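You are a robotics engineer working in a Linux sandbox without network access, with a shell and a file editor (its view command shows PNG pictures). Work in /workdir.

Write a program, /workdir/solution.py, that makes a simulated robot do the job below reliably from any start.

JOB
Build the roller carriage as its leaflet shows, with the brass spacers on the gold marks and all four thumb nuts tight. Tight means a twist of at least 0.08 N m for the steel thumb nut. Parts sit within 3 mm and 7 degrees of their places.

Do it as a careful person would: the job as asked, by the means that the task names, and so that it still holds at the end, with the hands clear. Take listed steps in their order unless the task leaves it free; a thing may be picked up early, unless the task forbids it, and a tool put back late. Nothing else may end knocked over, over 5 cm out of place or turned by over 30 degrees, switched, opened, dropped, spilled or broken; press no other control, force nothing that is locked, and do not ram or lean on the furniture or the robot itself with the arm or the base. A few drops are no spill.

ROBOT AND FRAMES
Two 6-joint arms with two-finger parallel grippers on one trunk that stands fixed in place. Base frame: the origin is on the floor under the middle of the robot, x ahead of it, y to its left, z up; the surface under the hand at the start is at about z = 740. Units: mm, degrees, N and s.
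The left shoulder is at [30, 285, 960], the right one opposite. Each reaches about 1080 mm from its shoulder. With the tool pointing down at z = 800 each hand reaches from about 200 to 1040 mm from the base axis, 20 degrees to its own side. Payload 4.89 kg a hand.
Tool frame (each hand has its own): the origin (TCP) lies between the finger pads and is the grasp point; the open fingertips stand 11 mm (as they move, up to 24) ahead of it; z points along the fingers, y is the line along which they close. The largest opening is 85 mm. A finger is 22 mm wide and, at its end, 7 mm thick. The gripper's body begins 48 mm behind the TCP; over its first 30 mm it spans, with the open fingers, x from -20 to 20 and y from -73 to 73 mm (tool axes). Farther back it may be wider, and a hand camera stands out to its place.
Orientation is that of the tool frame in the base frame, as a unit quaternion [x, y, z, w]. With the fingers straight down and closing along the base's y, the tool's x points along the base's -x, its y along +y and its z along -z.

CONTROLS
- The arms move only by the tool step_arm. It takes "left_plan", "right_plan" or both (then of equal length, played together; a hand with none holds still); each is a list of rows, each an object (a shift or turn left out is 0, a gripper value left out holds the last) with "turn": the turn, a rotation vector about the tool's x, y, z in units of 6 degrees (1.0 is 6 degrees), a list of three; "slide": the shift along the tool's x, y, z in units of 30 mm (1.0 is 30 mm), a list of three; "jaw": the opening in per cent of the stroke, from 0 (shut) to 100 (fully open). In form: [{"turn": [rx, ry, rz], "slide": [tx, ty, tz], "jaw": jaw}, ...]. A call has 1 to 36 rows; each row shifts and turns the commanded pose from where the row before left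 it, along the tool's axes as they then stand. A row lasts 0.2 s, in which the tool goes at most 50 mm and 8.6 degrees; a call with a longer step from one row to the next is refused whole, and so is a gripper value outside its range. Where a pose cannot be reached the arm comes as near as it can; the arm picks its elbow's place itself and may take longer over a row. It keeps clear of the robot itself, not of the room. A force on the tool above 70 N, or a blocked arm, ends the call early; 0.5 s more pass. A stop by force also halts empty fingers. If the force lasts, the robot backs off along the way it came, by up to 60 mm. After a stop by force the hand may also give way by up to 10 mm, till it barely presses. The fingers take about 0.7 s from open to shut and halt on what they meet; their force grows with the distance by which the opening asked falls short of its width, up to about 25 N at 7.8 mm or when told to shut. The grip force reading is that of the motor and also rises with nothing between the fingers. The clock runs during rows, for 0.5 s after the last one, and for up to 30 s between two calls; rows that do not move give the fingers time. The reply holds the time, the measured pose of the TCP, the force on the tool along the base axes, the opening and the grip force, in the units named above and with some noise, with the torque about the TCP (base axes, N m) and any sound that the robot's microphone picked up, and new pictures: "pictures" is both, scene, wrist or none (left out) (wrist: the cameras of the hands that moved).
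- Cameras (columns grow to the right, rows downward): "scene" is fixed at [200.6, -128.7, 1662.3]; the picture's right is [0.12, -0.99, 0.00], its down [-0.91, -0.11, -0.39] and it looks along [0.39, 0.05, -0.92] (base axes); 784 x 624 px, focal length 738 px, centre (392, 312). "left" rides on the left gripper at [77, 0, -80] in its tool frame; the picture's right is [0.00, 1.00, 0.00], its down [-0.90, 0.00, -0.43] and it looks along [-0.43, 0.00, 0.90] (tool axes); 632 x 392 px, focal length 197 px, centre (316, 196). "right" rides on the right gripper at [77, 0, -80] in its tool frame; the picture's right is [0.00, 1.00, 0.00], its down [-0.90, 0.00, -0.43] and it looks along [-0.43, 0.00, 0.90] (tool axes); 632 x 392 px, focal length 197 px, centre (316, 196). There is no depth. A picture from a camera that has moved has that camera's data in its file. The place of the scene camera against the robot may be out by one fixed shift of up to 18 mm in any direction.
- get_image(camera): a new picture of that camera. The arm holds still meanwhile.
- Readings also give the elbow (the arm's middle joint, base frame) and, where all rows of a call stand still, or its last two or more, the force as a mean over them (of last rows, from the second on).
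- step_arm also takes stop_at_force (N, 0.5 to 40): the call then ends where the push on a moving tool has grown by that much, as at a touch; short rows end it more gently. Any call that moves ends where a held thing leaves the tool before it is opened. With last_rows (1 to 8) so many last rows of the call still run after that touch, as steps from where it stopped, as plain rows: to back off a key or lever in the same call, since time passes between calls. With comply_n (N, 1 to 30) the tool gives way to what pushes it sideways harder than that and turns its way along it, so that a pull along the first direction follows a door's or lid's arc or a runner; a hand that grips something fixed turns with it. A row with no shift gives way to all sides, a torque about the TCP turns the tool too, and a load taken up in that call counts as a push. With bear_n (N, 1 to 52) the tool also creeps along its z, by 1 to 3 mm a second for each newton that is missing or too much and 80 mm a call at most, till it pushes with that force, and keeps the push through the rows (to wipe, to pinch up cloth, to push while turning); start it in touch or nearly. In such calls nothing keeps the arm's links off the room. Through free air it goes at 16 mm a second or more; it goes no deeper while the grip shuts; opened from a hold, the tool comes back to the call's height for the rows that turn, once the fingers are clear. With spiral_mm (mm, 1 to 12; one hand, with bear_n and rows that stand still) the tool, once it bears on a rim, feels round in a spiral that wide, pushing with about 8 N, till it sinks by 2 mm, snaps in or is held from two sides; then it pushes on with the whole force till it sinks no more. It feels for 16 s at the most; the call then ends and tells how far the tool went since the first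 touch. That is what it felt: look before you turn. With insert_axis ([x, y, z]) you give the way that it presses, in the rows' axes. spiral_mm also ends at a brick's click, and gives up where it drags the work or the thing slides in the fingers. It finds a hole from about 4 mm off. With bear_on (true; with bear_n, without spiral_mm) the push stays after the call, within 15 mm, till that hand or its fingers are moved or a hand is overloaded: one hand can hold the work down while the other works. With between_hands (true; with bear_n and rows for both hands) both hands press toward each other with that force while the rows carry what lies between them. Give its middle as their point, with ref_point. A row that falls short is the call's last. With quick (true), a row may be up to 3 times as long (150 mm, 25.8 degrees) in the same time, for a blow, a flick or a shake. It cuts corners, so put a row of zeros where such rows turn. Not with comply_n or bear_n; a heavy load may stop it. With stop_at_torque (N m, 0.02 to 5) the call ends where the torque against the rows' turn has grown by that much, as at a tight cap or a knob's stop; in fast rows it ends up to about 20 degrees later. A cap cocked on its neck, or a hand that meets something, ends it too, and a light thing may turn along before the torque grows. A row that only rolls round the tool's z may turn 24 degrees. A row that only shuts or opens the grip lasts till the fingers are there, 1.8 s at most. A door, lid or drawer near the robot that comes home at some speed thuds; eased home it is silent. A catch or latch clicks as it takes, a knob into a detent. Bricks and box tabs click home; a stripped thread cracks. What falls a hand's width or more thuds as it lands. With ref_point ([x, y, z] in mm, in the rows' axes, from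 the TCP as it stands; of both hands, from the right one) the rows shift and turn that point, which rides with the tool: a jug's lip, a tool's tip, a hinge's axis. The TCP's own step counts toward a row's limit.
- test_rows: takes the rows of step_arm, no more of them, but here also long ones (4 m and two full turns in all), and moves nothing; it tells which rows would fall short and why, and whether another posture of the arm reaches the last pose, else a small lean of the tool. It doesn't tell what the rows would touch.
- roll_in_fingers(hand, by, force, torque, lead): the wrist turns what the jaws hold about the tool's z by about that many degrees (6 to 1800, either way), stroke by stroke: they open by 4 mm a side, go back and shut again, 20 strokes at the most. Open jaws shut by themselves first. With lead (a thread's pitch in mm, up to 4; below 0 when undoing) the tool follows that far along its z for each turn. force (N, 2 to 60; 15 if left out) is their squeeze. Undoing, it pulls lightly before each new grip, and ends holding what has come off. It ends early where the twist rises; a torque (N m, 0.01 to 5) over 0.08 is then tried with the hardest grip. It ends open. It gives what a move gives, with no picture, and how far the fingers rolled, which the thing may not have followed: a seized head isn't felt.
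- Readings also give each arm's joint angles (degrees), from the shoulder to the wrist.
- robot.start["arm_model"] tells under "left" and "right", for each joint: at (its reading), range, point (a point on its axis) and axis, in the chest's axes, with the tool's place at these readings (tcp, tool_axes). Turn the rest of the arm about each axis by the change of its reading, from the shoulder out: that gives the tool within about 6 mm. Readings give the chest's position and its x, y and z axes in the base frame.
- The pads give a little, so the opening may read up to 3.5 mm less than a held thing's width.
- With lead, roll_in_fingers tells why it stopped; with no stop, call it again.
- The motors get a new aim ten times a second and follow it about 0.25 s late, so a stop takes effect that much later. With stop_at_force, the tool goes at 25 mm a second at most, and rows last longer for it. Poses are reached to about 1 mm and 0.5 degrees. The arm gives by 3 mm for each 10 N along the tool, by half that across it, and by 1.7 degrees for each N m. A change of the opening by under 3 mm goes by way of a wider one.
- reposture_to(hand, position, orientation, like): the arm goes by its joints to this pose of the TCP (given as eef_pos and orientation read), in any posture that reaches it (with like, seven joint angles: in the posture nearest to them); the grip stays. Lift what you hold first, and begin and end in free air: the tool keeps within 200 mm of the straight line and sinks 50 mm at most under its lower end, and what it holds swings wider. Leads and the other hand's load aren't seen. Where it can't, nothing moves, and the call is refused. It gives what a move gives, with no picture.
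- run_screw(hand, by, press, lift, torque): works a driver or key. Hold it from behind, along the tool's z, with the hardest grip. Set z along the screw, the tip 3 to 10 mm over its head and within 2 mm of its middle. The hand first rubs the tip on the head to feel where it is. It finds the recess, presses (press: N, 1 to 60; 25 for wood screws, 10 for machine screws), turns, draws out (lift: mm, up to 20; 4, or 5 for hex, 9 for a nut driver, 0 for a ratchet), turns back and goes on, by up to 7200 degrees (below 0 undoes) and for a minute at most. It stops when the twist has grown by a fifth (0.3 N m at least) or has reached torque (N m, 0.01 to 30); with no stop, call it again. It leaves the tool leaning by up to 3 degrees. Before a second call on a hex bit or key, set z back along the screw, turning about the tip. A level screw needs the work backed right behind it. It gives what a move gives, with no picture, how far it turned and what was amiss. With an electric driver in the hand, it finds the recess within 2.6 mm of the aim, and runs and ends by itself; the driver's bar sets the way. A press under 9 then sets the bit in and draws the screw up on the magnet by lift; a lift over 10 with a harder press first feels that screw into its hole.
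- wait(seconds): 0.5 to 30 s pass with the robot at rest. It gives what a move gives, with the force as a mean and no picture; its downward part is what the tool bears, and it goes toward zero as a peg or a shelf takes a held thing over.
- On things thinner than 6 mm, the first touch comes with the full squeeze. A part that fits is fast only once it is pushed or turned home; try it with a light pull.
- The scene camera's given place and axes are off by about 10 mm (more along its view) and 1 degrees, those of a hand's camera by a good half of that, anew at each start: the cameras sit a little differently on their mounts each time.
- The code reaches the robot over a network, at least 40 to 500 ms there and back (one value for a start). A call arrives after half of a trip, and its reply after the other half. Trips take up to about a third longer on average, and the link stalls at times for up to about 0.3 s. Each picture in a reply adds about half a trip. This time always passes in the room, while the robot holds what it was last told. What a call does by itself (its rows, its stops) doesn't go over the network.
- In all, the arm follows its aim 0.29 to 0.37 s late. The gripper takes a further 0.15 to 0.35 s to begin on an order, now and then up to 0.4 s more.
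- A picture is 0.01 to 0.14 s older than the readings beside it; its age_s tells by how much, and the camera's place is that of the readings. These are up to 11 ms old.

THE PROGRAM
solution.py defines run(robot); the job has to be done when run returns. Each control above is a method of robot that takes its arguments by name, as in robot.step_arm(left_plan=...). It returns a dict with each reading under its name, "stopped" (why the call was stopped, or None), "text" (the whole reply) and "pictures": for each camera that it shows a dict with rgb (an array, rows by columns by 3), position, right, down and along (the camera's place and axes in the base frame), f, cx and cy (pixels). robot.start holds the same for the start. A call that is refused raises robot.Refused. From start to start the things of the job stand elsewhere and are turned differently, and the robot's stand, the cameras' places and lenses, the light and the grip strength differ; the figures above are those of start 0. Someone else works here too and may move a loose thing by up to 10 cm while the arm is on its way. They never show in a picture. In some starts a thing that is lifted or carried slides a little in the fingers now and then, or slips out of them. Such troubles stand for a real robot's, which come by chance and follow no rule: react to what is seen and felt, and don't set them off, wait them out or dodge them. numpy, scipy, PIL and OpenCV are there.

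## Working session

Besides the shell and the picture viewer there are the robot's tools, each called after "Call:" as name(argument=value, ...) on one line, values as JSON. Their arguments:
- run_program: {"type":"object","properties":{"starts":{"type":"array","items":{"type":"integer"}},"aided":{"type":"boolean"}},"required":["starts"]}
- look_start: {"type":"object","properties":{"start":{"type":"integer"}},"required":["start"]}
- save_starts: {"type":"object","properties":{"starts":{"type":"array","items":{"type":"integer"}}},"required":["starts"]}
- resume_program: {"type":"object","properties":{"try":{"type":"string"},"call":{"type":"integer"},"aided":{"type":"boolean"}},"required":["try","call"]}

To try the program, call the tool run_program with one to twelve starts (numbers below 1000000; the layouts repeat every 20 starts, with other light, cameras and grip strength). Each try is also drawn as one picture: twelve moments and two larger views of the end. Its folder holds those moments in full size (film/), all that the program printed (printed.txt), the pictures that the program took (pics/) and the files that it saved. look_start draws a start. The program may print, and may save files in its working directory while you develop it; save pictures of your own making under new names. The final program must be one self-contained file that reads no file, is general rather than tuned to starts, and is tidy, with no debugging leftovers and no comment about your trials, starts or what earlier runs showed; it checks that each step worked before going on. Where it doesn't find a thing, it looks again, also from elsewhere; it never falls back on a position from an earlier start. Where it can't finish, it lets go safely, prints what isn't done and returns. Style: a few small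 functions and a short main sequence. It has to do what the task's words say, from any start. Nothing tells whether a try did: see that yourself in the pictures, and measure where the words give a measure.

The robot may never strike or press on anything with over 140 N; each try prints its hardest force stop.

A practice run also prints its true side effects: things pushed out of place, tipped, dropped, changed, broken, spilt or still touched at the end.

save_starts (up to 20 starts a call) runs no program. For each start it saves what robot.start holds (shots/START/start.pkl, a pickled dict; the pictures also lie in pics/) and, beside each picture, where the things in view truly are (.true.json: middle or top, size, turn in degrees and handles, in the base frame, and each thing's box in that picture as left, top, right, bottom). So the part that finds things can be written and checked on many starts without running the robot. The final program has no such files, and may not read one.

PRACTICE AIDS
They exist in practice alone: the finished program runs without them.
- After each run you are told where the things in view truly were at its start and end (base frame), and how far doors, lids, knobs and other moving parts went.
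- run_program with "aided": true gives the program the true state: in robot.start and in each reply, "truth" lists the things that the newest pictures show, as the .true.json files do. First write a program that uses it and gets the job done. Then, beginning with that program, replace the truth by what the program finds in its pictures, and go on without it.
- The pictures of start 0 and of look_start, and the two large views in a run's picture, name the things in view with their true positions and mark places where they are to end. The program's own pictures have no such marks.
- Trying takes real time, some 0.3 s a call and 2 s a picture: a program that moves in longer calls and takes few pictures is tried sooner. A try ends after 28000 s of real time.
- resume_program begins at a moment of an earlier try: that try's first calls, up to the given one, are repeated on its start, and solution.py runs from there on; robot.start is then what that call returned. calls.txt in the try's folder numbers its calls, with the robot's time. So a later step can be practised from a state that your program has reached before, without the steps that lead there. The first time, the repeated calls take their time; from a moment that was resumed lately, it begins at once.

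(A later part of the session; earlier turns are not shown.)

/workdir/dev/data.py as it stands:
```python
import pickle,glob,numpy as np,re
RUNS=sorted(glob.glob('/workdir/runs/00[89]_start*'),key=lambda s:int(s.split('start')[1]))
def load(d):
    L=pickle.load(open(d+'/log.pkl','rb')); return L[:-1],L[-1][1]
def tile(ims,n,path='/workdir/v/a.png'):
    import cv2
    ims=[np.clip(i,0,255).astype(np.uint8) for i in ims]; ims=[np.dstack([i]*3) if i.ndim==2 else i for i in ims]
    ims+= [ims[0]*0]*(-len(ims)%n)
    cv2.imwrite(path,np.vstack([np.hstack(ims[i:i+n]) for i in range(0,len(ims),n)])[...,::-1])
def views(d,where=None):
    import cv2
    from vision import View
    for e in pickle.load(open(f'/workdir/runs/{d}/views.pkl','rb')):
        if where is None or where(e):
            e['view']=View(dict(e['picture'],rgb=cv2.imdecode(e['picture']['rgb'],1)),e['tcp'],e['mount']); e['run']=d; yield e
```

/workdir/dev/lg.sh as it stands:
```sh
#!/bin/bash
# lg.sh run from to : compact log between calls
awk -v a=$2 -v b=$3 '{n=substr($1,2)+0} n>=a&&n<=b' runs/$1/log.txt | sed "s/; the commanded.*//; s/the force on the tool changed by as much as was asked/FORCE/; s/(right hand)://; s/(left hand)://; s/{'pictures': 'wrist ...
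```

```bash
cd /workdir && cat > dev/lf.sh <<'E'
#!/bin/bash
# function-level log + stops + changes of truth
dev/lg.sh $1 $2 $3 400 | awk '/ T \[/{if($0~/T \[\(.plate/ || $0~/T \[\]/) next; t=$0; sub(/^[^T]*/,"",t); n++; last=t; next} /NEW/{next} / \. /{ if($0~/row [0-9]|jaw0 /){ sub(/ F \[.*Mz [^ ]*/,""); sub(/ g [0-9.]* j7/," j7"); sub(/ [0-9]*s rt[0-9]*/,""); print}; next} {if(last!=""){print "      " last; last=""}; sub(/ [0-9]*s rt[0-9]*/,""); if($0!~/> (pick|locate|line_up|slide_on|set_right)|< (pick|check_plate|find_plate|held_part)|strays \[\]/) print}' | sed 's/ sup 0.00//g' | cut -c1-${4:-150}
E
chmod +x dev/lf.sh; dev/lf.sh 019_start0 373 412; echo; dev/lf.sh 019_start0 589 960
```

```text
      T [('rolle', [732, -139, 815], 89, 0)]
[373] STAGE guide roller (62, 0) 0
[375] . r 24r {force': 5.0} at [513.39 61.01 750.8 64.52 0.22 -0.13] w 31.7 j7 -29.6 row 23 FORCE
[379] . r jaw0 at [512.99 61.01 811.1 64.52 0.22 -0.13] w 0.0 j7 -29.5 
      T [('rolle', [515, 64, 752], 137, 33)]
[380] STAGED
[380] ! mount Trouble('staged')
[380] > mount [ guide roller@[ 34. -40.]]
      T [('space', [537, 18, 756], -26, 0), ('rolle', [515, 64, 752], 137, 33)]
[383] < strays [<guide roller~ [514.73 64.33] yaw 137.7 gr [28.1 31.43]>] 
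[386] < locate <guide roller [659.53 -55.19] yaw -0.0 sup 0.77 gr [-0.1 0.02 0. ]> 
      T [('rolle', [660, -56, 746], -148, 0)]
[389] < look_at [ <guide roller [659.73 -55.79] yaw -0.0 sup 0.78 gr [-0.01 -0. -0.02]>] 
[389] < grip_pose [30. 0.] 
      T [('rolle', [660, -56, 746], -148, 0)]
[392] < look_at [ <guide roller [659.95 -55.86] yaw 0.0 sup 0.71 gr [ 0.02 0.11 -0.05]>] 
[395] . r jaw0 at [659.6 -55.6 742.9 30.02 -0. -0. ] w 31.9 j7 -9.7 
      T [('rolle', [660, -57, 818], -148, 0)]
      T [('rolle', [537, 18, 818], -106, 0), ('space', [537, 18, 756], -26, 0)]
      T [('rolle', [537, 18, 814], -106, 0), ('space', [537, 18, 756], -26, 0)]
[401] . r 22r {force': 5.0} at [537.53 18.46 764.8 64.27 -0.06 0.1 ] w 31.7 j7 -33.6 row 22 FORCE
      T [('rolle', [537, 18, 768], -106, 0), ('space', [537, 18, 756], -26, 0), ('rolle', [515, 64, 752], 137, 32)]
[401] < slide_on True 
[403] > mount [ guide roller@[34. 40.]]
[403] < locate <guide roller [515.62 66. ] yaw 0.0 sup 0.60 gr [ 0.03 -0.05 0.18]> 
      T [('rolle', [515, 64, 752], 137, 32)]
[406] ! look_at Trouble("the guide roller isn't as it was seen before")
[406] ! pick Trouble("the guide roller isn't as it was seen before")
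[406] ! mount Trouble("the guide roller isn't as it was seen before")
[406] > mount [ guide roller@[34. 40.]]
[411] < strays [<guide roller~ [517.3 64.54] yaw 90.7 gr [28.53 29.61]>] 

[589] STAGE thumb nut (0, 5) 0
[591] . r 24r {force': 5.0} at [481.81 6.96 750.7 64.68 0.03 -0.25] w 19.5 j7 -32.3 row 24 FORCE
[595] . r jaw0 at [482.91 8.26 812.4 64.68 0.03 -0.25] w 0.1 j7 -32.3 
[596] STAGED
[596] ! mount Trouble('staged')
[596] > mount [ thumb nut@[-34. 40.]]
[599] < strays [<thumb nut~ [481.84 5.22] yaw 42.7 gr [19.44 19.59]>] 
[602] < strays [<thumb nut~ [481.19 5.6 ] yaw 90.9 gr [20.26 20.93]>] 
[602] < examine <thumb nut~ [481.19 5.6 ] yaw 90.9 gr [20.26 20.93]> 
[604] < grip_pose [70.94 0. ] 
[608] . r jaw0 at [481.5 5.6 750.6 70.78 -0. -0. ] w 19.4 j7 -38.4 
[608] < free_spot [664.19 -63.4 ] 
[613] > tip_over [ right <thumb nut~ [481.19 5.6 ] yaw 90.9 gr [20.26 20.93]>]
[614] < locate <thumb nut [565.18 74.19] yaw -0.0 sup 0.84 gr [0.17 0. ]> 
[617] < look_at [ <thumb nut [564.81 74.27] yaw -0.0 sup 0.90 gr [0.16 0.06]>] 
[617] < grip_pose [50. 0.] 
[620] < look_at [ <thumb nut [564.98 74.37] yaw 0.0 sup 0.88 gr [0.26 0.05]>] 
[623] . r jaw0 at [565.64 74.52 742. 49.9 0.1 0.05] w 19.8 j7 -16.4 
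[629] . r 16r {force': 5.0} at [436.21 -8.45 799.1 154.23 0.03 0.11] w 19.1 j7 -120.6 row 11 FORCE
[631] . r 10r {force': 5.0} at [435.71 -8.45 789.7 154.23 0.03 0.11] w 19.1 j7 -120.6 row 9 FORCE
[631] < slide_on True 
[633] > mount [ thumb nut@[ 34. -40.]]
[633] < locate <thumb nut [662.3 -9.86] yaw 0.0 sup 0.56 gr [ 0.13 -0.45]> 
[636] < look_at [ <thumb nut [664.89 -11.9 ] yaw -0.0 sup 0.64 gr [-0.21 -0.13]>] 
[636] < grip_pose [30. 0.] 
[639] < look_at [ <thumb nut [664.77 -12.2 ] yaw 0.0 sup 0.67 gr [-0.09 -0.24]>] 
[642] . r jaw0 at [663.81 -12.75 742.8 29.91 -0.03 0.11] w 20.1 j7 -6.5 
[642] < free_spot [622.77 -27.2 ] 
      T [('nut', [622, -31, 748], 85, 180)]
[647] > tip_over [ right <thumb nut** [664.77 -12.2 ] yaw 0.0 sup 0.67 gr [-0.09 -0.24]>]
[650] . r jaw0 at [ 622.05 -31.71 749.2 -100.32 29.95 -0.24] w 19.2 j7 136.0 
[652] . r 19r at [ 623.18 -27.11 762.51 -100. -45.27 -0.05] w 0.0 j7 114.5 row 18 the held thing left the tool
      T [('nut', [623, -30, 759], 87, 179)]
[652] ! tip_over Trouble('the part has slipped out of the fingers')
[652] ! set_right Trouble('the part has slipped out of the fingers')
[652] ! mount Trouble('the part has slipped out of the fingers')
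[653] > mount [ thumb nut@[ 34. -40.]]
      T [('rolle', [538, 18, 768], -105, 0), ('space', [537, 18, 756], -26, 0), ('nut', [703, 62, 750], 24, 90)]
[656] < locate <thumb nut [663.97 -62.48] yaw 0.0 sup 0.90 gr [ 0.24 -0.09]> 
      T [('nut', [664, -63, 747], 151, 0)]
[660] < look_at [ <thumb nut [663.77 -62.46] yaw -0.0 sup 0.88 gr [0.24 0.03]>] 
[660] < grip_pose [30. 0.] 
      T [('nut', [664, -63, 747], 151, 0)]
[663] < look_at [ <thumb nut [663.91 -62.35] yaw -0.0 sup 0.89 gr [0.25 0. ]>] 
[666] . r jaw0 at [663.59 -62.95 742.1 29.91 -0.2 0.3 ] w 20.0 j7 -10.2 
      T [('nut', [663, -63, 818], 150, 1)]
[667] STAGE thumb nut None 1
      T [('nut', [663, -63, 818], 150, 1)]
[668] < free_spot [666.91 -68.35] 
      T [('nut', [668, -70, 748], 16, 1)]
[672] > tip_over [ right <thumb nut* [663.91 -62.35] yaw 0.0 gr None>]
[675] . r jaw0 at [ 665.33 -73.99 747.17 -105.13 30.25 -0.22] w 19.9 j7 136.2 
[681] . r jaw0 at [ 667.36 -65.98 811.9 -105.11 0.14 -0.18] w 0.2 j7 124.5 
      T [('nut', [659, -66, 750], -15, 90)]
[682] STAGED
[682] ! mount Trouble('staged')
[682] > mount [ thumb nut@[ 34. -40.]]
      T [('rolle', [538, 18, 768], -105, 0), ('nut', [659, -66, 750], -15, 90)]
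[688] < strays [<thumb nut~ [660.24 -65.83] yaw 165.1 gr [13.66 16.76]> <thumb nut~ [705.01 66.01] yaw 40.5 gr [15.42 19.45]>] 
[691] < strays [<thumb nut~ [658.83 -66.44] yaw 165.8 gr [13.88 18.26]>] 
[691] < examine <thumb nut*~ [658.83 -66.44] yaw 165.8 gr [13.88 18.26]> 
[691] < locate <thumb nut*~ [658.83 -66.44] yaw 165.8 gr [13.88 18.26]> 
[693] < grip_pose [75.84 0. ] 
[697] . r jaw0 at [659.44 -66.87 742.7 75.78 0.09 0.07] w 19.8 j7 -56.4 
[697] < free_spot [706.83 -99.44] 
      T [('nut', [707, -100, 750], 166, 89)]
[702] > tip_over [ right <thumb nut*~ [658.83 -66.44] yaw 165.8 gr [13.88 18.26]>]
[705] . r jaw0 at [ 705.08 -104.4 749.83 -108.85 30.06 -0.17] w 19.9 j7 136.3 
      T [('nut', [707, -99, 757], -110, 1)]
[713] < strays [<thumb nut~ [703.73 67.09] yaw 177.3 gr [14.42 17.61]>] 
[716] < strays [<thumb nut~ [703.65 61.93] yaw 24.2 gr [14.64 18.59]> <thumb nut~ [837.74 47.43] yaw 172.8 gr [ 9.97 19.19]> <thumb nut~ [883.67 7.08]
[716] < examine <thumb nut*~ [703.65 61.93] yaw 24.2 gr [14.64 18.59]> 
[716] < locate <thumb nut*~ [703.65 61.93] yaw 24.2 gr [14.64 18.59]> 
[718] < grip_pose [114.17 0. ] 
[722] . r jaw0 at [703.59 62.29 742.6 114.4 -0.22 -0.13] w 20.0 j7 -87.1 
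[722] < free_spot [697.65 -16.07] 
      T [('nut', [698, -17, 751], 164, 90)]
[727] > tip_over [ right <thumb nut*~ [703.65 61.93] yaw 24.2 gr [14.64 18.59]>]
[730] . r jaw0 at [ 697.34 -20.76 748.78 -102.83 29.83 -0.23] w 19.7 j7 136.2 
      T [('nut', [697, -17, 757], -143, 177)]
[735] < locate <thumb nut [706.98 -98.69] yaw 0.0 sup 0.90 gr [ 0.2 -0.04]> 
      T [('nut', [707, -99, 747], -111, 0), ('nut', [698, -21, 747], -146, 180)]
[738] < look_at [ <thumb nut [707.14 -98.98] yaw 0.0 sup 0.92 gr [ 0.15 -0.06]>] 
[738] < grip_pose [30. 0.] 
      T [('nut', [707, -99, 747], -111, 0)]
[741] < look_at [ <thumb nut [706.87 -98.96] yaw -0.0 sup 0.92 gr [ 0.22 -0. ]>] 
[744] . r jaw0 at [707.69 -98.35 743.3 29.66 0.03 -0.11] w 19.6 j7 -14.0 
      T [('nut', [705, -100, 820], -111, 1)]
      T [('rolle', [538, 18, 768], -105, 0), ('space', [537, 18, 756], -26, 0), ('nut', [537, 18, 820], -76, 1)]
      T [('rolle', [538, 18, 768], -105, 0), ('space', [537, 18, 756], -26, 0), ('nut', [537, 18, 816], -76, 1)]
[750] . r 16r {force': 5.0} at [537.79 19.64 792.6 64.27 -0.02 0.25] w 19.6 j7 -33.6 row 14 FORCE
      T [('rolle', [537, 19, 768], -105, 0), ('space', [537, 18, 756], -26, 0), ('nut', [537, 19, 796], -75, 0)]
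[750] < slide_on True 
[752] > mount [ thumb nut@[34. 40.]]
[752] < locate <thumb nut [696.7 -23.45] yaw -0.0 sup 0.70 gr [-0.39 -0.21]> 
      T [('nut', [698, -21, 747], -146, 180)]
[755] < look_at [ <thumb nut [696.42 -21.47] yaw 0.0 sup 0.69 gr [ 0.07 -0.22]>] 
[755] < grip_pose [30. 0.] 
      T [('nut', [698, -21, 747], -146, 180)]
[758] < look_at [ <thumb nut [695.86 -21.5 ] yaw -0.0 sup 0.68 gr [-0.03 -0.19]>] 
[761] . r jaw0 at [696.02 -21.19 741.7 30.02 -0.06 0.22] w 19.6 j7 -8.1 
[761] < free_spot [662.86 -54.5 ] 
      T [('nut', [663, -57, 748], 81, 179)]
[766] > tip_over [ right <thumb nut** [695.86 -21.5 ] yaw -0.0 sup 0.68 gr [-0.03 -0.19]>]
[769] . r jaw0 at [ 661.6 -58.88 748.02 -103.84 30.03 -0.18] w 19.6 j7 136.1 
[776] . r jaw0 at [ 663.61 -55.52 748.39 -103.83 29.88 -0.16] w 19.9 j7 136.1 
      T [('nut', [664, -51, 752], -117, 1)]
      T [('nut', [663, -51, 747], -119, 0)]
[784] < strays [<thumb nut~ [513. 71.47] yaw 3.3 gr [20.64 33.54]>] 
[787] < locate <thumb nut [662.9 -50.55] yaw -0.0 sup 0.89 gr [ 0.24 -0.06]> 
      T [('nut', [663, -51, 747], -119, 0)]
[790] < look_at [ <thumb nut [662.91 -50.72] yaw 0.0 sup 0.91 gr [0.25 0.03]>] 
[790] < grip_pose [30. 0.] 
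      T [('nut', [663, -51, 747], -119, 0)]
[793] < look_at [ <thumb nut [663.13 -50.4 ] yaw -0.0 sup 0.89 gr [0.26 0.03]>] 
[796] . r jaw0 at [663.13 -48.82 743.4 30.13 -0.05 -0.25] w 19.9 j7 -9.5 
      T [('nut', [661, -51, 820], -118, 0)]
[797] STAGE thumb nut (34, 5) 0
[799] . r 24r {force': 5.0} at [496.93 39.51 782.7 -25.65 -0.27 -0.17] w 19.9 j7 59.8 row 13 FORCE
[803] . r jaw0 at [497.73 38.71 812. -25.65 -0.27 -0.17] w 0.1 j7 59.7 
      T [('bar', [501, 36, 775], 64, 7), ('nut', [494, 41, 786], -174, 7)]
[804] STAGED
[804] ! mount Trouble('staged')
[804] > mount [ thumb nut@[34. 40.]]
      T [('rolle', [537, 19, 768], -105, 1), ('space', [537, 18, 756], -26, 0), ('bar', [501, 36, 775], 64, 7), ('nut', [537, 19, 796], -75, 0), ('nut
[807] > is_seated [ thumb nut@[34. 40.]]
[814] . r jaw0 at [464.84 53.43 792. 64.42 0.1 0.06] w 5.5 j7 -27.4 
      T [('space', [465, 53, 756], 155, 180)]
[815] < is_seated False 
      T [('rolle', [515, 65, 752], 137, 30)]
[819] < strays [<thumb nut~ [481.2 74.42] yaw 119.9 gr [11.92 21.3 ]> <thumb nut~ [513.6 71.33] yaw 179.7 gr [19.78 31.04]>] 
[822] < strays [<thumb nut~ [494.51 31.97] yaw 141.6 gr [23.89 24.69]>] 
[824] < strays [<thumb nut~ [486.48 33.29] yaw 44.5 gr [23.06 25.57]>] 
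[829] < strays [<thumb nut~ [509.64 39. ] yaw 2.0 gr [22.82 23.34]>] 
      T [('space', [508, -42, 756], -69, 0), ('rolle', [508, -43, 768], -103, 0), ('nut', [508, -43, 796], -85, 0)]
[832] < strays [<thumb nut~ [488.96 41.76] yaw 60.1 gr [19.84 24.61]>] 
[837] < locate <thumb nut [495.68 85.85] yaw -0.0 sup 0.55 gr [0.37 0.47]> 
[841] ! look_at Trouble("the thumb nut isn't as it was seen before")
[841] ! pick Trouble("the thumb nut isn't as it was seen before")
[841] ! mount Trouble("the thumb nut isn't as it was seen before")
[841] > mount [ thumb nut@[34. 40.]]
[844] < strays [<thumb nut~ [482.09 73.27] yaw 120.5 gr [12.11 21.53]>] 
[847] < strays [<thumb nut~ [494.95 32.59] yaw 51.0 gr [23.8 24.92]> <thumb nut~ [532.19 -27.52] yaw 71.3 gr [ 8.87 23.47]>] 
[854] < strays [<thumb nut~ [509.64 29.78] yaw 97.2 gr [22.71 23.49]>] 
      T [('space', [508, -42, 756], -69, 0), ('rolle', [508, -43, 768], -103, 0), ('nut', [508, -43, 796], -85, 0)]
[857] < strays [<thumb nut~ [489.12 44.45] yaw 66.6 gr [19.41 25.03]>] 
[868] < strays [<thumb nut~ [862.09 28.91] yaw 82.4 gr [13.36 16.76]> <thumb nut~ [901.65 124.59] yaw 78.9 gr [21.36 35.87]>] 
[871] . l jaw0 at [ 341.1 419.7 1072.9 0. -0. -0. ] w 0.0 j7 -28.5 
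      T [('space', [508, -42, 756], -69, 0), ('rolle', [508, -43, 768], -103, 0), ('nut', [508, -43, 796], -85, 0)]
[888] < calibrate [[ 0.9 -38.9 -103.23 -0.54 -0.36 0.18] 739.89 [486.32 5.65] 64.54] 
[910] < strays [<thumb nut~ [502.29 61.97] yaw 123.4 gr [ 8.07 22.58]>] 
[913] < strays [<thumb nut~ [488.65 35.92] yaw 91.6 gr [23.58 24.83]>] 
[913] < locate <thumb nut [514.74 68.78] yaw -0.0 sup 0.56 gr [ 0.04 -0.31]> 
      T [('rolle', [515, 65, 752], 137, 30)]
[916] ! look_at Trouble("the thumb nut isn't as it was seen before")
[916] ! pick Trouble("the thumb nut isn't as it was seen before")
[916] ! mount Trouble("the thumb nut isn't as it was seen before")
[916] > mount [ thumb nut@[34. 40.]]
[919] < strays [<thumb nut~ [480.89 74.41] yaw 119.9 gr [12.06 21.89]> <thumb nut~ [512.57 71.93] yaw 179.8 gr [19.84 30.09]>] 
[922] < strays [<thumb nut~ [495.21 31.95] yaw 141.8 gr [24.55 24.85]> <thumb nut~ [531.87 -28.23] yaw 65.7 gr [ 8.72 20.93]>] 
[924] < strays [<thumb nut~ [485.89 32.82] yaw 93.0 gr [24.21 24.6 ]>] 
[929] < strays [<thumb nut~ [510.44 38.71] yaw 91.7 gr [22.9 22.93]>] 
      T [('space', [508, -42, 756], -69, 0), ('rolle', [508, -43, 768], -103, 0), ('nut', [508, -43, 796], -85, 0)]
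[932] < strays [<thumb nut~ [488.89 42.77] yaw 64.5 gr [20.65 24.89]>] 
[954] < locate <thumb nut [516.49 68.25] yaw 0.0 sup 0.56 gr [ 0.08 -0.06]> 
      T [('rolle', [515, 65, 752], 137, 30)]
[958] ! look_at Trouble("the thumb nut isn't as it was seen before")
[958] ! pick Trouble("the thumb nut isn't as it was seen before")
[958] ! mount Trouble("the thumb nut isn't as it was seen before")
[958] > mount [ thumb nut@[34. 40.]]
```

```bash
cd /workdir && dev/lg.sh 019_start0 646 652 170; dev/lf.sh 019_start1 41 475 130 | grep -v "look_at\|grip_pose\|STAGED\|staged\|> mount\|< locate <.*~"
```

```text
[646 1333s rt1442] . r 17r {force': 5.0} at [622.76 -27.13 743.9 -99.98 0.09 0.07] F [0.1, -0.8, -0.8] Mz 0.03 w 20.1 g 25.0 j7 123.7 
[646 1333s rt1442] T [('nut', [622, -31, 748], 85, 180)]
[647 1335s rt1443] . r jaw36 at [622.76 -27.13 743.9 -99.98 0.09 0.07] F [-0.2, -0.9, 1.3] Mz 0.01 w 36.2 g 0.2 j7 123.7 
[647 1335s rt1443] > tip_over [ right <thumb nut** [664.77 -12.2 ] yaw 0.0 sup 0.67 gr [-0.09 -0.24]>]
[648 1336s rt1445] . r 5r at [ 621.66 -31.9 755.9 -100.22 29.93 -0.21] F [-0.3, -0.5, 0.1] Mz 0.02 w 36.2 g 0.1 j7 136.0 
[649 1338s rt1446] . r 5r {force': 5.0} at [ 622.05 -31.81 749. -100.32 29.95 -0.24] F [-0.1, 0.3, 0.2] Mz 0.0 w 36.2 g 0.1 j7 136.0 
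[650 1340s rt1447] . r jaw0 at [ 622.05 -31.71 749.2 -100.32 29.95 -0.24] F [-0.3, 0.3, 1.3] Mz 0.03 w 19.2 g 25.0 j7 136.0 
[651 1341s rt1449] . r 3r at [ 622.85 -30.71 761.4 -100.32 29.95 -0.24] F [0, -0.4, -0.8] Mz 0.0 w 19.2 g 25.5 j7 136.0 
[651 1341s rt1449] T [('nut', [623, -30, 759], 87, 179)]
[652 1345s rt1455] . r 19r at [ 623.18 -27.11 762.51 -100. -45.27 -0.05] F [-0.5, 0.5, -0.9] Mz -0.02 w 0.0 g 20.2 j7 114.5 row 18 the held thing left the tool
[652 1345s rt1455] ! tip_over Trouble('the part has slipped out of the fingers')
[652 1345s rt1455] ! set_right Trouble('the part has slipped out of the fingers')
[652 1345s rt1455] ! mount Trouble('the part has slipped out of the fingers')
      T [('space', [519, -186, 817], -1, 0)]
[41] STAGE round spacer None 1
      T [('space', [519, -186, 817], -1, 0)]
[42] < free_spot [459.8 -92.16] 
      T [('space', [460, -92, 747], -127, 0)]
[46] > tip_over [ right <round spacer* [ 519.8 -185.16] yaw 0.0 gr None>]
[49] . r jaw0 at [459.09 -96.7 748.69 -95.66 29.86 -0.17] w 16.1 j7 134.9 
[55] . r jaw0 at [460.14 -88.67 812.8 -95.51 -0.08 -0.08] w 0.0 j7 120.2 
      T [('space', [463, -93, 748], 176, 90)]
      T [('space', [463, -93, 748], 176, 90)]
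[59] < locate <round spacer [450.61 81.86] yaw -0.0 sup 0.66 gr [ 0.23 -0.46]> 
      T [('space', [451, 83, 746], -25, 0)]
      T [('space', [451, 83, 746], -25, 0)]
[69] . r jaw0 at [450.37 84.28 742.2 49.8 0.26 -0.01] w 15.6 j7 -9.7 
      T [('space', [450, 84, 819], -25, 0)]
      T [('space', [559, 16, 817], 45, 0)]
      T [('space', [559, 16, 814], 45, 0)]
[75] . r 27r {force': 5.0} at [558.09 16.56 752.4 120.25 0.01 0.26] w 15.6 j7 -90.7 row 27 FORCE
      T [('space', [558, 16, 756], 45, 0)]
[75] < slide_on True 
[80] < strays [<round spacer~ [463.74 -91.5 ] yaw 174.0 gr [11.85 12.56]>] 
[83] < strays [<round spacer~ [463.53 -93.02] yaw 175.2 gr [12.1 12.62]>] 
[83] < examine <round spacer*~ [463.53 -93.02] yaw 175.2 gr [12.1 12.62]> 
[89] . r jaw0 at [463.9 -93.07 742.6 85.22 0.09 0.24] w 15.5 j7 -61.2 
[89] < free_spot [421.53 -63.02] 
      T [('space', [422, -63, 749], 0, 90)]
[94] > tip_over [ right <round spacer*~ [463.53 -93.02] yaw 175.2 gr [12.1 12.62]>]
[97] . r jaw0 at [421.81 -67.87 748.6 -90.52 29.92 -0.05] w 15.5 j7 134.9 
      T [('space', [422, -61, 757], 45, 0)]
[105] < locate <round spacer [421.04 -61.74] yaw 0.0 sup 0.91 gr [-0.17 0.01]> 
      T [('space', [421, -61, 746], 44, 0)]
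      T [('space', [421, -61, 746], 44, 0)]
[115] . r jaw0 at [420.89 -60.27 743. 39.99 0.22 0.08] w 15.7 j7 -10.3 
      T [('space', [421, -61, 819], 45, 1)]
[116] STAGE round spacer (-20, 45) 1
      T [('space', [421, -61, 819], 45, 1)]
[117] < free_spot [424.1 -58.12] 
      T [('space', [424, -57, 747], -85, 1)]
[121] > tip_over [ right <round spacer* [421.1 -61.12] yaw 0.0 gr None>]
[124] . r jaw0 at [424.46 -62.24 748.98 -90.14 29.82 -0.2 ] w 15.9 j7 134.8 
[134] . r jaw0 at [438.27 -55.1 743.8 -90.16 -0.24 0.08] w 15.4 j7 119.3 
[137] . r 24r {force': 5.0} at [638. 48. 798.4 120.51 -0. -0. ] w 15.2 j7 -91.8 row 8 FORCE
[141] . r jaw0 at [638.64 48.88 811.9 120.51 -0.1 0.06] w 0.1 j7 -91.8 
      T [('space', [820, 38, 748], -173, 90)]
[145] > is_seated [ round spacer@[-34. 40.]]
[152] . r jaw0 at [627.43 56.51 753.9 30.27 -0.06 0.22] w 7.9 j7 -0.5 
[153] < is_seated False 
      T [('space', [820, 38, 748], -173, 90)]
[169] < strays [<round spacer~ [872.98 53.54] yaw 171.3 gr [11.5 15.75]>] 
[172] . l jaw0 at [ 339.9 419.3 1076.3 0. -0. -0. ] w 0.0 j7 -28.5 
[189] < calibrate [[ 2.28 -36.39 -109.9 0.02 -0.74 -0.73] 740.31 [610.17 6.94] 300.10] 
[191] < strays [<round spacer~ [820.8 38.06] yaw 7.6 gr [12.01 12.95]>] 
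[203] < strays [<round spacer~ [821.14 42.89] yaw 5.9 gr [13.21 14.45]>] 
[204] . r 5r at [ 919.13 -120.38 1072.08 19.35 13.65 -0.12] w 17.5 j7 -9.0 right hand out of reach, approached as far as the arm c
[208] < strays [<round spacer~ [964.12 62.89] yaw 8.5 gr [10.27 19.97]> <round spacer~ [822.03 37.81] yaw 18.0 gr [12.34 13.78]> <
[208] < examine <round spacer*~ [822.03 37.81] yaw 18.0 gr [12.34 13.78]> 
[214] . l jaw0 at [821.62 37.76 742.8 -72.02 -0.19 0.13] w 15.3 j7 -54.4 
[214] < free_spot [789.03 -4.19] 
      T [('space', [790, -8, 749], 13, 91)]
[219] > tip_over [ left <round spacer*~ [822.03 37.81] yaw 18.0 gr [12.34 13.78]>]
[220] . l 5r at [787.24 0.47 753.4 105.04 24.13 -0.03] w 31.7 j7 134.0 left hand out of reach, approached as far as the arm can: r
[222] . l jaw0 at [787.14 0.67 747.2 105.04 24.13 -0.03] w 15.5 j7 134.0 
      T [('space', [788, -4, 760], 63, 6)]
      T [('space', [787, 0, 746], 60, 0)]
[232] < locate <round spacer [787.51 -0.26] yaw -0.0 sup 0.98 gr [0.24 0. ]> 
[236] . r 14r at [ 782.49 -3.78 1075.1 29.66 0.22 0.06] w 32.5 j7 -8.9 right hand out of reach, approached as far as the arm can: 
      T [('space', [787, 0, 746], 60, 0)]
      T [('space', [787, 0, 746], 60, 0)]
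[244] . r jaw0 at [787.51 -1.62 741.9 30.13 -0.22 -0.06] w 15.8 j7 -9.4 
      T [('space', [788, -1, 818], 60, 0)]
      T [('space', [628, 57, 818], 60, 0)]
      T [('space', [627, 57, 814], 60, 0)]
[250] . r 27r {force': 5.0} at [626.61 56.38 751.6 30.13 -0.22 -0.06] w 15.8 j7 -0.5 row 27 FORCE
      T [('space', [627, 57, 756], 60, 0)]
[250] < slide_on True 
[252] < locate <brass spacer [ 677. -104.49] yaw 43.9 sup 0.91 gr [ 0.05 -0.08]> 
      T [('space', [677, -105, 746], 164, 0)]
      T [('space', [677, -105, 746], 164, 0)]
[261] . r jaw0 at [ 677.29 -103.95 742.3 14.01 0.01 -0.11] w 17.1 j7 1.9 
      T [('space', [677, -104, 818], 164, 0)]
[262] STAGE brass spacer None 1
      T [('space', [677, -104, 818], 164, 0)]
[263] < free_spot [ 653.05 -218.27] 
      T [('space', [654, -218, 747], 33, 0)]
[267] > tip_over [ right <brass spacer* [ 677.05 -104.27] yaw 0.0 gr None>]
[270] . r jaw0 at [ 651.45 -222.94 747.96 -116.24 29.75 0.22] w 16.6 j7 135.6 
[276] . r jaw0 at [ 654.16 -215.03 813.2 -116.4 0.1 0.06] w 0.0 j7 123.1 
      T [('space', [651, -214, 748], 155, 90)]
      T [('space', [651, -214, 748], 155, 90)]
[280] < locate <brass spacer [502.63 56.56] yaw 32.8 sup 0.90 gr [ 0.02 -0. ]> 
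      T [('space', [502, 57, 746], 93, 0)]
      T [('space', [502, 57, 746], 93, 0)]
[290] . r jaw0 at [502.91 57.91 742.3 63.34 0.13 0.22] w 17.3 j7 -28.1 
      T [('space', [502, 56, 817], 93, 0)]
      T [('space', [592, -42, 818], -30, 0)]
      T [('space', [592, -42, 814], -30, 0)]
[296] . r 27r {force': 5.0} at [593.26 -43.38 782.4 -59.75 -0.1 0.06] w 17.3 j7 83.0 row 14 FORCE
[298] . r 16r {force': 5.0} at [592.96 -43.38 783. -59.75 -0.1 0.06] w 16.6 j7 83.0 row 3 FORCE
[300] . r 16r {force': 5.0} at [593.06 -43.58 752.4 -59.75 -0.1 0.06] w 16.6 j7 83.0 row 16 FORCE
      T [('space', [592, -42, 756], -30, 0)]
[300] < slide_on True 
[305] < strays [<brass spacer~ [ 650.32 -213.59] yaw 153.8 gr [13.85 19.2 ]>] 
[308] < strays [<brass spacer~ [ 650.78 -213.48] yaw 154.4 gr [13.47 18.62]>] 
[308] < examine <brass spacer*~ [ 650.78 -213.48] yaw 154.4 gr [13.47 18.62]> 
[314] . r jaw0 at [ 650.57 -213.46 742.8 64.27 0.06 -0.1 ] w 19.4 j7 -57.4 
[314] < free_spot [ 536.78 -237.48] 
[318] . r 17r {force': 5.0} at [ 536.33 -237.74 745.7 -113.92 0.06 -0.1 ] w 17.0 j7 119.7 row 17 FORCE
      T [('space', [536, -237, 750], -23, 91)]
[319] > tip_over [ right <brass spacer*~ [ 650.78 -213.48] yaw 154.4 gr [13.47 18.62]>]
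[322] . r jaw0 at [ 534.63 -242. 747.98 -114.06 29.82 0.01] w 19.5 j7 134.9 
      T [('space', [537, -237, 756], -114, 1)]
      T [('space', [537, -237, 746], -114, 0)]
[332] < locate <brass spacer [ 536.76 -237.13] yaw 4.2 sup 0.82 gr [-0.34 0.07]> 
      T [('space', [537, -237, 746], -114, 0)]
      T [('space', [537, -237, 746], -114, 0)]
[342] . r jaw0 at [ 537.22 -236.45 741.8 36.83 -0.04 0.11] w 16.8 j7 -30.9 
      T [('space', [536, -237, 817], -113, 0)]
[343] STAGE brass spacer (68, 30) 0
[345] . r 24r {force': 5.0} at [670.47 -35.64 751.9 -45.03 -0.15 -0.06] w 16.8 j7 66.5 row 23 FORCE
[349] . r jaw0 at [669.77 -36.54 811.4 -45.03 -0.15 -0.06] w 0.0 j7 66.4 
      T [('space', [669, -38, 750], 174, 39)]
      T [('space', [669, -38, 750], 174, 39)]
[353] < strays [<brass spacer~ [669.3 -38.13] yaw 132.8 gr [19.77 22.32]>] 
[356] < strays [<brass spacer~ [669.18 -38.01] yaw 120.8 gr [20.37 22.64]>] 
[356] < examine <brass spacer*~ [669.18 -38.01] yaw 120.8 gr [20.37 22.64]> 
[362] . r jaw0 at [670.66 -40.69 742.5 120.82 -0.26 0.01] w 16.7 j7 -99.5 
[362] < free_spot [816.18 -71.01] 
      T [('space', [815, -74, 754], -74, 38)]
[367] > tip_over [ right <brass spacer*~ [669.18 -38.01] yaw 120.8 gr [20.37 22.64]>]
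[370] . r jaw0 at [ 813.82 -76.08 747.49 -110.04 27.41 -0.03] w 16.7 j7 135.1 
[373] . r 6r {force': 5.0} at [ 815.57 -71.07 756.03 -109.62 -62.79 -0.53] w 16.7 j7 127.9 row 6 FORCE
      T [('space', [816, -70, 750], -20, 90)]
      T [('space', [821, -72, 748], 160, 90)]
[382] < strays [<brass spacer~ [820.08 -70.53] yaw 161.9 gr [18.91 21.19]>] 
      T [('nut', [788, -158, 747], 61, 0)]
[385] < strays [<brass spacer~ [821.1 -71.37] yaw 159.7 gr [13.6 18.68]>] 
[385] < examine <brass spacer*~ [821.1 -71.37] yaw 159.7 gr [13.6 18.68]> 
      T [('nut', [788, -158, 747], 61, 0)]
[391] . r jaw0 at [821.32 -71.45 742.5 69.89 -0.19 -0.13] w 19.5 j7 -54.5 
[391] < free_spot [779.1 -32.37] 
[393] . r 24r at [ 780.51 -33.53 813.3 -100.55 -0.16 0.01] w 0.1 j7 119.3 row 24 the held thing left the tool
      T [('space', [822, -71, 819], 156, 90)]
[393] ! set_right Trouble('the part has slipped out of the fingers')
[393] ! mount Trouble('the part has slipped out of the fingers')
      T [('space', [811, 56, 748], 58, 90)]
[401] < strays [<brass spacer~ [811.2 55.97] yaw 57.2 gr [15.1 24.48]>] 
[406] < strays [<brass spacer~ [811.26 56.11] yaw 59.4 gr [13.95 19.33]>] 
[406] < examine <brass spacer*~ [811.26 56.11] yaw 59.4 gr [13.95 19.33]> 
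[412] . l jaw0 at [811.57 56.18 742.7 -30.85 0.05 -0.25] w 19.4 j7 -14.2 
[412] < free_spot [760.26 41.11] 
      T [('space', [760, 41, 750], -163, 90)]
[417] > tip_over [ left <brass spacer*~ [811.26 56.11] yaw 59.4 gr [13.95 19.33]>]
[420] . l jaw0 at [758.83 46.17 748.69 106.71 29.88 0.17] w 19.7 j7 136.3 
      T [('space', [761, 40, 758], 166, 0)]
      T [('space', [761, 41, 746], 166, 0)]
[428] < locate <brass spacer [761.09 40.32] yaw 47.0 sup 0.91 gr [ 0.02 -0.03]> 
      T [('space', [761, 41, 746], 166, 0)]
      T [('space', [761, 41, 746], 166, 0)]
[440] . r jaw0 at [761.2 40.5 742.2 17.38 -0. -0. ] w 17.1 j7 6.8 
      T [('space', [761, 40, 817], 167, 0)]
      T [('space', [662, -2, 818], 179, 0)]
      T [('space', [661, -2, 814], 179, 0)]
[446] . r 27r {force': 5.0} at [661.85 -2.01 752. 30.16 -0.11 -0.03] w 17.1 j7 -5.9 row 27 FORCE
      T [('space', [661, -2, 756], 179, 0)]
[446] < slide_on True 
[448] < locate <guide roller [310.58 -46.35] yaw 0.0 sup 0.92 gr [ 0.49 -0.58 0.1 ]> 
      T [('rolle', [310, -46, 746], 16, 0)]
      T [('rolle', [310, -46, 746], 16, 0)]
[457] . r jaw0 at [309.43 -46.3 742.3 90. -0. -0.16] w 30.9 j7 -51.1 
      T [('rolle', [310, -46, 818], 16, 0)]
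      T [('space', [558, 16, 756], 45, 0), ('rolle', [558, 16, 818], 46, 0)]
      T [('space', [558, 16, 756], 45, 0), ('rolle', [559, 16, 814], 46, 0)]
[463] . r 22r {force': 5.0} at [558.48 15.76 764.4 120.51 -0.06 -0.1 ] w 30.9 j7 -91.1 row 21 FORCE
      T [('space', [558, 16, 756], 45, 0), ('rolle', [558, 16, 768], 46, 0)]
[463] < slide_on True 
[465] < locate <guide roller [ 579.8 -276.46] yaw -0.0 sup 0.84 gr [0.17 0.09 0.03]> 
      T [('rolle', [579, -277, 746], -74, 0)]
      T [('rolle', [579, -277, 746], -74, 0)]
[474] . r jaw0 at [ 579.86 -275.54 742.4 20.04 0.09 0.13] w 31.8 j7 -18.8 
      T [('rolle', [579, -276, 818], -75, 0)]
[475] STAGE guide roller (0, 40) 0
```

```bash
cd /workdir && dev/lf.sh 019_start1 621 642 130;  dev/lf.sh 019_start1 680 1077 130 | grep -v "look_at\|grip_pose\|STAGED\|staged\|> mount\|< locate\|! set_right\|! mount\|slide_on\|rolle\|free_spot\|> tip_over" | uniq
```

```text
      T [('bar', [728, -114, 816], 138, 0)]
[621] STAGE bridge bar (80, 0) 0
[627] . r jaw0 at [650.63 -61.62 812.5 30.27 -0.05 -0.25] w 0.0 j7 -10.3 
      T [('bar', [651, -62, 744], 120, 0)]
[628] STAGED
[628] ! mount Trouble('staged')
[628] > mount [ bridge bar@[34. -0.]]
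      T [('rolle', [662, -2, 768], -156, 0), ('space', [661, -2, 756], 180, 0)]
[631] < strays [<bridge bar~ [649.85 -60.36] yaw 120.2 gr [ 24.42 103.82]>] 
[634] < locate <bridge bar [650.89 -61.76] yaw 120.4 sup 0.96 gr [0.04 0.15 0.03]> 
      T [('bar', [651, -62, 744], 120, 0)]
[637] < look_at [ <bridge bar [650.89 -61.49] yaw 120.4 sup 0.91 gr [-0.19 0.04 0.08]>] 
[637] < grip_pose [30.44 0. ] 
      T [('bar', [651, -62, 744], 120, 0)]
[640] < look_at [ <bridge bar [650.53 -61.55] yaw 120.5 sup 0.94 gr [-0.07 0.11 0.04]>] 
[642] . r 8r {force': 5.0} at [650.57 -62.26 748.7 30.13 -0.14 0.08] w 38.1 j7 -10.1 row 8 FORCE
[642] ! pick Trouble('something is in the way of the bridge bar')
[642] ! mount Trouble('something is in the way of the bridge bar')
      T [('nut', [788, -158, 818], 61, 0)]
[680] STAGE thumb nut (0, 74) 1
      T [('nut', [788, -158, 818], 61, 0)]
      T [('nut', [746, -138, 748], -81, 0)]
[688] . r jaw0 at [ 744.05 -141.19 748.43 -112.9 30.08 -0.08] w 20.0 j7 136.4 
[698] . r jaw0 at [ 734.4 -132.2 743.2 -112.84 -0. -0. ] w 19.2 j7 125.4 
[705] . r jaw0 at [673.37 45.02 813.7 30.27 0.28 -0.16] w 0.0 j7 -3.1 
      T [('nut', [674, 45, 750], 120, 90)]
[709] < strays [<thumb nut~ [677.08 45.9 ] yaw 136.6 gr [14.74 16.65]>] 
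[712] < strays [<thumb nut~ [675.16 43.88] yaw 124.7 gr [14.37 17.05]>] 
[712] < examine <thumb nut*~ [675.16 43.88] yaw 124.7 gr [14.37 17.05]> 
[718] . r jaw0 at [677.57 45.54 742.4 34.66 -0.14 0.08] w 19.4 j7 -7.6 
      T [('nut', [760, -76, 750], -19, 90)]
[726] . r jaw0 at [ 758.07 -83.45 749.07 -108.81 29.78 0.22] w 19.2 j7 136.0 
      T [('nut', [759, -80, 760], -35, 180)]
[740] . r jaw0 at [279.51 -1.01 742.9 60.41 -0.21 0.14] w 19.6 j7 -14.4 
[746] . r 16r {force': 5.0} at [558.46 15.13 792.4 120.41 0.31 0.08] w 19.6 j7 -91.1 row 16 FORCE
[757] . r jaw0 at [532.18 126.43 742.6 49.9 0.01 0.26] w 19.8 j7 -11.3 
[758] STAGE thumb nut (0, 45) 2
[766] . r jaw0 at [463.19 62.1 749.49 -84.52 29.86 0.12] w 19.8 j7 135.6 
[773] . r jaw0 at [462.6 65.84 748.97 -84.82 29.77 -0.05] w 19.6 j7 136.0 
[783] . r jaw0 at [531.66 128.5 743.9 -84.73 -0.25 0.07] w 0.0 j7 123.4 
[794] . r jaw0 at [ 549.51 -142.72 742.7 30.02 -0.22 -0.06] w 20.0 j7 -14.2 
[800] . r 16r {force': 5.0} at [627.97 56.59 792.4 30.38 0.06 -0.22] w 20.0 j7 -0.9 row 14 FORCE
[815] . r jaw0 at [756.99 -80.65 742.6 29.91 0.03 -0.11] w 20.2 j7 -14.0 
      T [('nut', [733, -134, 747], -177, 180)]
[823] . r jaw0 at [ 731.51 -136.12 748.69 -111.61 29.87 -0.03] w 19.5 j7 135.9 
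[830] . r jaw0 at [ 733.31 -133.06 749.08 -111.6 29.81 0.24] w 19.5 j7 136.0 
      T [('nut', [734, -129, 754], 170, 2)]
      T [('nut', [734, -129, 747], 172, 0)]
[848] . r jaw0 at [ 734.64 -127.96 743.3 19.92 -0.09 -0.13] w 20.1 j7 -7.0 
      T [('nut', [733, -128, 820], 173, 0)]
[849] STAGE thumb nut (-70, 0) 0
[855] . r jaw0 at [575.1 67.9 814. 120.51 -0. -0. ] w 0.0 j7 -87.9 
      T [('nut', [575, 67, 747], -86, 0)]
[859] < strays [<thumb nut~ [574.44 68.17] yaw 51.8 gr [19.15 19.71]>] 
[862] < strays [<thumb nut~ [463.07 70.44] yaw 126.7 gr [17.7 18.31]>] 
      T [('nut', [575, 67, 747], -86, 0)]
[871] . r jaw0 at [575.6 67.5 744.2 120.25 -0. -0. ] w 20.4 j7 -87.7 
      T [('nut', [575, 68, 821], -86, 0)]
[877] . r 16r {force': 5.0} at [592.42 -42.36 793.7 -59.75 -0.06 -0.1 ] w 20.4 j7 83.3 row 14 FORCE
      T [('nut', [462, 71, 747], -39, 180)]
[888] . r jaw0 at [461.14 69.02 742.4 50.05 0.1 0.05] w 20.0 j7 -11.7 
[892] . r 17r {force': 5.0} at [464.33 18.27 750.2 -87.57 0.08 -0.08] w 12.3 j7 122.0 row 16 FORCE
      T [('nut', [464, 16, 747], -165, 180)]
[896] . r jaw0 at [464.06 13.28 747.83 -87.51 30.08 -0.08] w 19.3 j7 135.4 
[898] . r 19r at [464.49 17.3 759.37 -87.51 -23.35 -0.02] w 0.0 j7 113.6 row 13 the held thing left the tool
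      T [('nut', [464, 16, 759], -165, 179)]
[898] ! tip_over Trouble('the part has slipped out of the fingers')
      T [('nut', [467, 28, 747], -166, 180)]
[917] . r jaw0 at [464.98 25.11 742.4 50.15 -0.6 0.73] w 20.2 j7 -14.9 
      T [('nut', [450, -20, 747], 55, 178)]
[925] . r jaw0 at [449.34 -21.2 749.39 -89.01 30.82 -0.06] w 19.4 j7 135.7 
[932] . r jaw0 at [449.95 -17.37 749.92 -88.92 30.49 -0.04] w 19.9 j7 135.7 
      T [('nut', [449, -12, 755], -24, 2)]
      T [('nut', [450, -12, 747], -18, 0)]
[952] . r jaw0 at [448.69 -12.21 743.6 49.9 -0.4 0.32] w 20.0 j7 -17.1 
      T [('nut', [450, -11, 821], -19, 1)]
[953] STAGE thumb nut (0, -10) 1
      T [('nut', [450, -11, 821], -19, 1)]
      T [('nut', [452, -17, 748], -158, 2)]
[961] . r jaw0 at [452.4 -22.08 749.92 -89.37 30.51 -0.17] w 19.4 j7 135.7 
[971] . r jaw0 at [452.44 -13.34 744.7 -89.19 0.57 -0.08] w 20.1 j7 121.8 
[974] . r 24r {force': 5.0} at [601.22 4.82 754.7 120.15 -0.51 0.03] w 20.1 j7 -93.1 row 23 FORCE
[978] . r jaw0 at [600.82 4.52 812.4 120.67 -0.51 0.03] w 0.0 j7 -93.6 
      T [('nut', [603, 7, 760], 30, 90)]
[982] < strays [<thumb nut~ [602.78 7.88] yaw 41.1 gr [16.16 19.54]>] 
[985] < strays [<thumb nut~ [603.01 7.49] yaw 34.7 gr [16. 21.15]>] 
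[985] < examine <thumb nut~ [603.01 7.49] yaw 34.7 gr [16. 21.15]> 
[991] . r jaw0 at [605.18 5.46 751.5 124.72 0.15 0.05] w 20.2 j7 -98.0 
      T [('nut', [453, -19, 751], 179, 90)]
      T [('nut', [457, -19, 750], 180, 90)]
[1000] < strays [<thumb nut~ [457.42 -17.65] yaw 0.5 gr [12.76 16.49]>] 
[1003] < strays [<thumb nut~ [458.43 -18.67] yaw 0.4 gr [13.57 16.81]>] 
[1003] < examine <thumb nut*~ [458.43 -18.67] yaw 0.4 gr [13.57 16.81]> 
[1009] . r jaw0 at [458.33 -18.97 743.1 90.16 0.08 0.08] w 19.7 j7 -58.7 
[1011] . r 25r at [445.1 -35.03 812.3 18.06 0.21 0.15] w 0.0 j7 12.7 row 12 the held thing left the tool
      T [('nut', [458, -18, 819], -180, 90)]
      T [('nut', [425, -62, 747], -163, 180)]
[1027] . r jaw0 at [424.38 -63.67 742.7 40.86 0.03 0.25] w 20.1 j7 -11.7 
      T [('nut', [455, -107, 748], 61, 180)]
[1035] . r jaw0 at [ 454.41 -109.8 748.59 -95.48 29.86 -0.12] w 19.8 j7 134.0 
[1042] . r jaw0 at [ 454.66 -106.05 748.92 -95.26 30.02 0.1 ] w 19.5 j7 134.2 
      T [('nut', [455, -102, 755], -107, 1)]
      T [('nut', [456, -102, 747], -110, 0)]
[1060] . r jaw0 at [456.94 -99.37 743. 40.96 -0.07 -0.15] w 20.1 j7 -17.4 
      T [('nut', [454, -102, 819], -110, 0)]
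[1073] . r 16r {force': 5.0} at [664.35 -1.21 792.4 30.13 -0.11 -0.03] w 19.7 j7 -5.9 row 15 FORCE
```

```bash
cd /workdir && python3 - <<'E'
import sys; sys.path.insert(0,'dev')
from data import *; import cv2,glob,json
ims=[cv2.resize(cv2.imread(glob.glob(f'shots/{s}/pics/*scene*.png')[0])[...,::-1],(470,374),interpolation=cv2.INTER_AREA) for s in (0,1,2,4,5,8,11,13,15,17,18,19)]
tile(ims,4)
for s in range(20):
    T={}
    for f in glob.glob(f'/workdir/shots/{s}/pics/*.true.json'):
        t=json.load(open(f)); t=t if isinstance(t,list) else t.get('things',t)
        for x in t: T[x['name']]=x
    print(s,T['black carriage plate']['centre'][:2],[(n[-7:],t['centre'],t.get('size'),t.get('yaw')) for n,t in T.items() if 'leaf' in n or 'box' in n][:2])
E
```

```text
0 [487.0, 5.0] [('er wall', [720.0, -296.0, 741.0], None, None)]
1 [610.0, 7.0] [('leaflet', [787.0, 177.0, 873.0], [420.0, 193.0, 265.0], -29.0)]
2 [630.0, 73.0] [('leaflet', [902.0, 270.0, 873.0], [420.0, 193.0, 265.0], -39.0)]
3 [564.0, 65.0] [('er wall', [685.0, -190.0, 741.0], None, None)]
4 [690.0, -38.0] [('er wall', [756.0, -261.0, 741.0], None, None)]
5 [755.0, -6.0] [('leaflet', [903.0, 189.0, 873.0], [420.0, 193.0, 265.0], -50.0)]
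6 [632.0, -19.0] [('leaflet', [799.0, 166.0, 873.0], [420.0, 193.0, 265.0], -45.0)]
7 [628.0, 17.0] [('leaflet', [873.0, 164.0, 873.0], [420.0, 193.0, 265.0], -42.0)]
8 [565.0, 145.0] [('er wall', [756.0, -119.0, 741.0], None, None)]
9 [670.0, -39.0] [('ont ear', [725.0, -364.0, 741.0], None, None)]
10 [586.0, 6.0] [('leaflet', [747.0, 310.0, 873.0], [420.0, 193.0, 265.0], -53.0)]
11 [662.0, 15.0] [('leaflet', [907.0, 222.0, 873.0], [420.0, 193.0, 265.0], -57.0)]
12 [575.0, -82.0] [('er wall', [450.0, -369.0, 741.0], None, None)]
13 [323.0, 33.0] [('leaflet', [740.0, -16.0, 873.0], [420.0, 193.0, 265.0], -93.0)]
14 [567.0, -50.0] [('leaflet', [800.0, 150.0, 873.0], [420.0, 193.0, 265.0], -48.0)]
15 [446.0, 59.0] [('leaflet', [818.0, 279.0, 873.0], [420.0, 193.0, 265.0], -51.0)]
16 [527.0, 74.0] [('leaflet', [739.0, 290.0, 873.0], [420.0, 193.0, 265.0], -43.0)]
17 [688.0, 61.0] [('er wall', [791.0, -155.0, 741.0], None, None)]
18 [643.0, 32.0] [('er wall', [826.0, -261.0, 741.0], None, None)]
19 [579.0, 1.0] [('leaflet', [781.0, 197.0, 873.0], [420.0, 193.0, 265.0], -35.0)]
```

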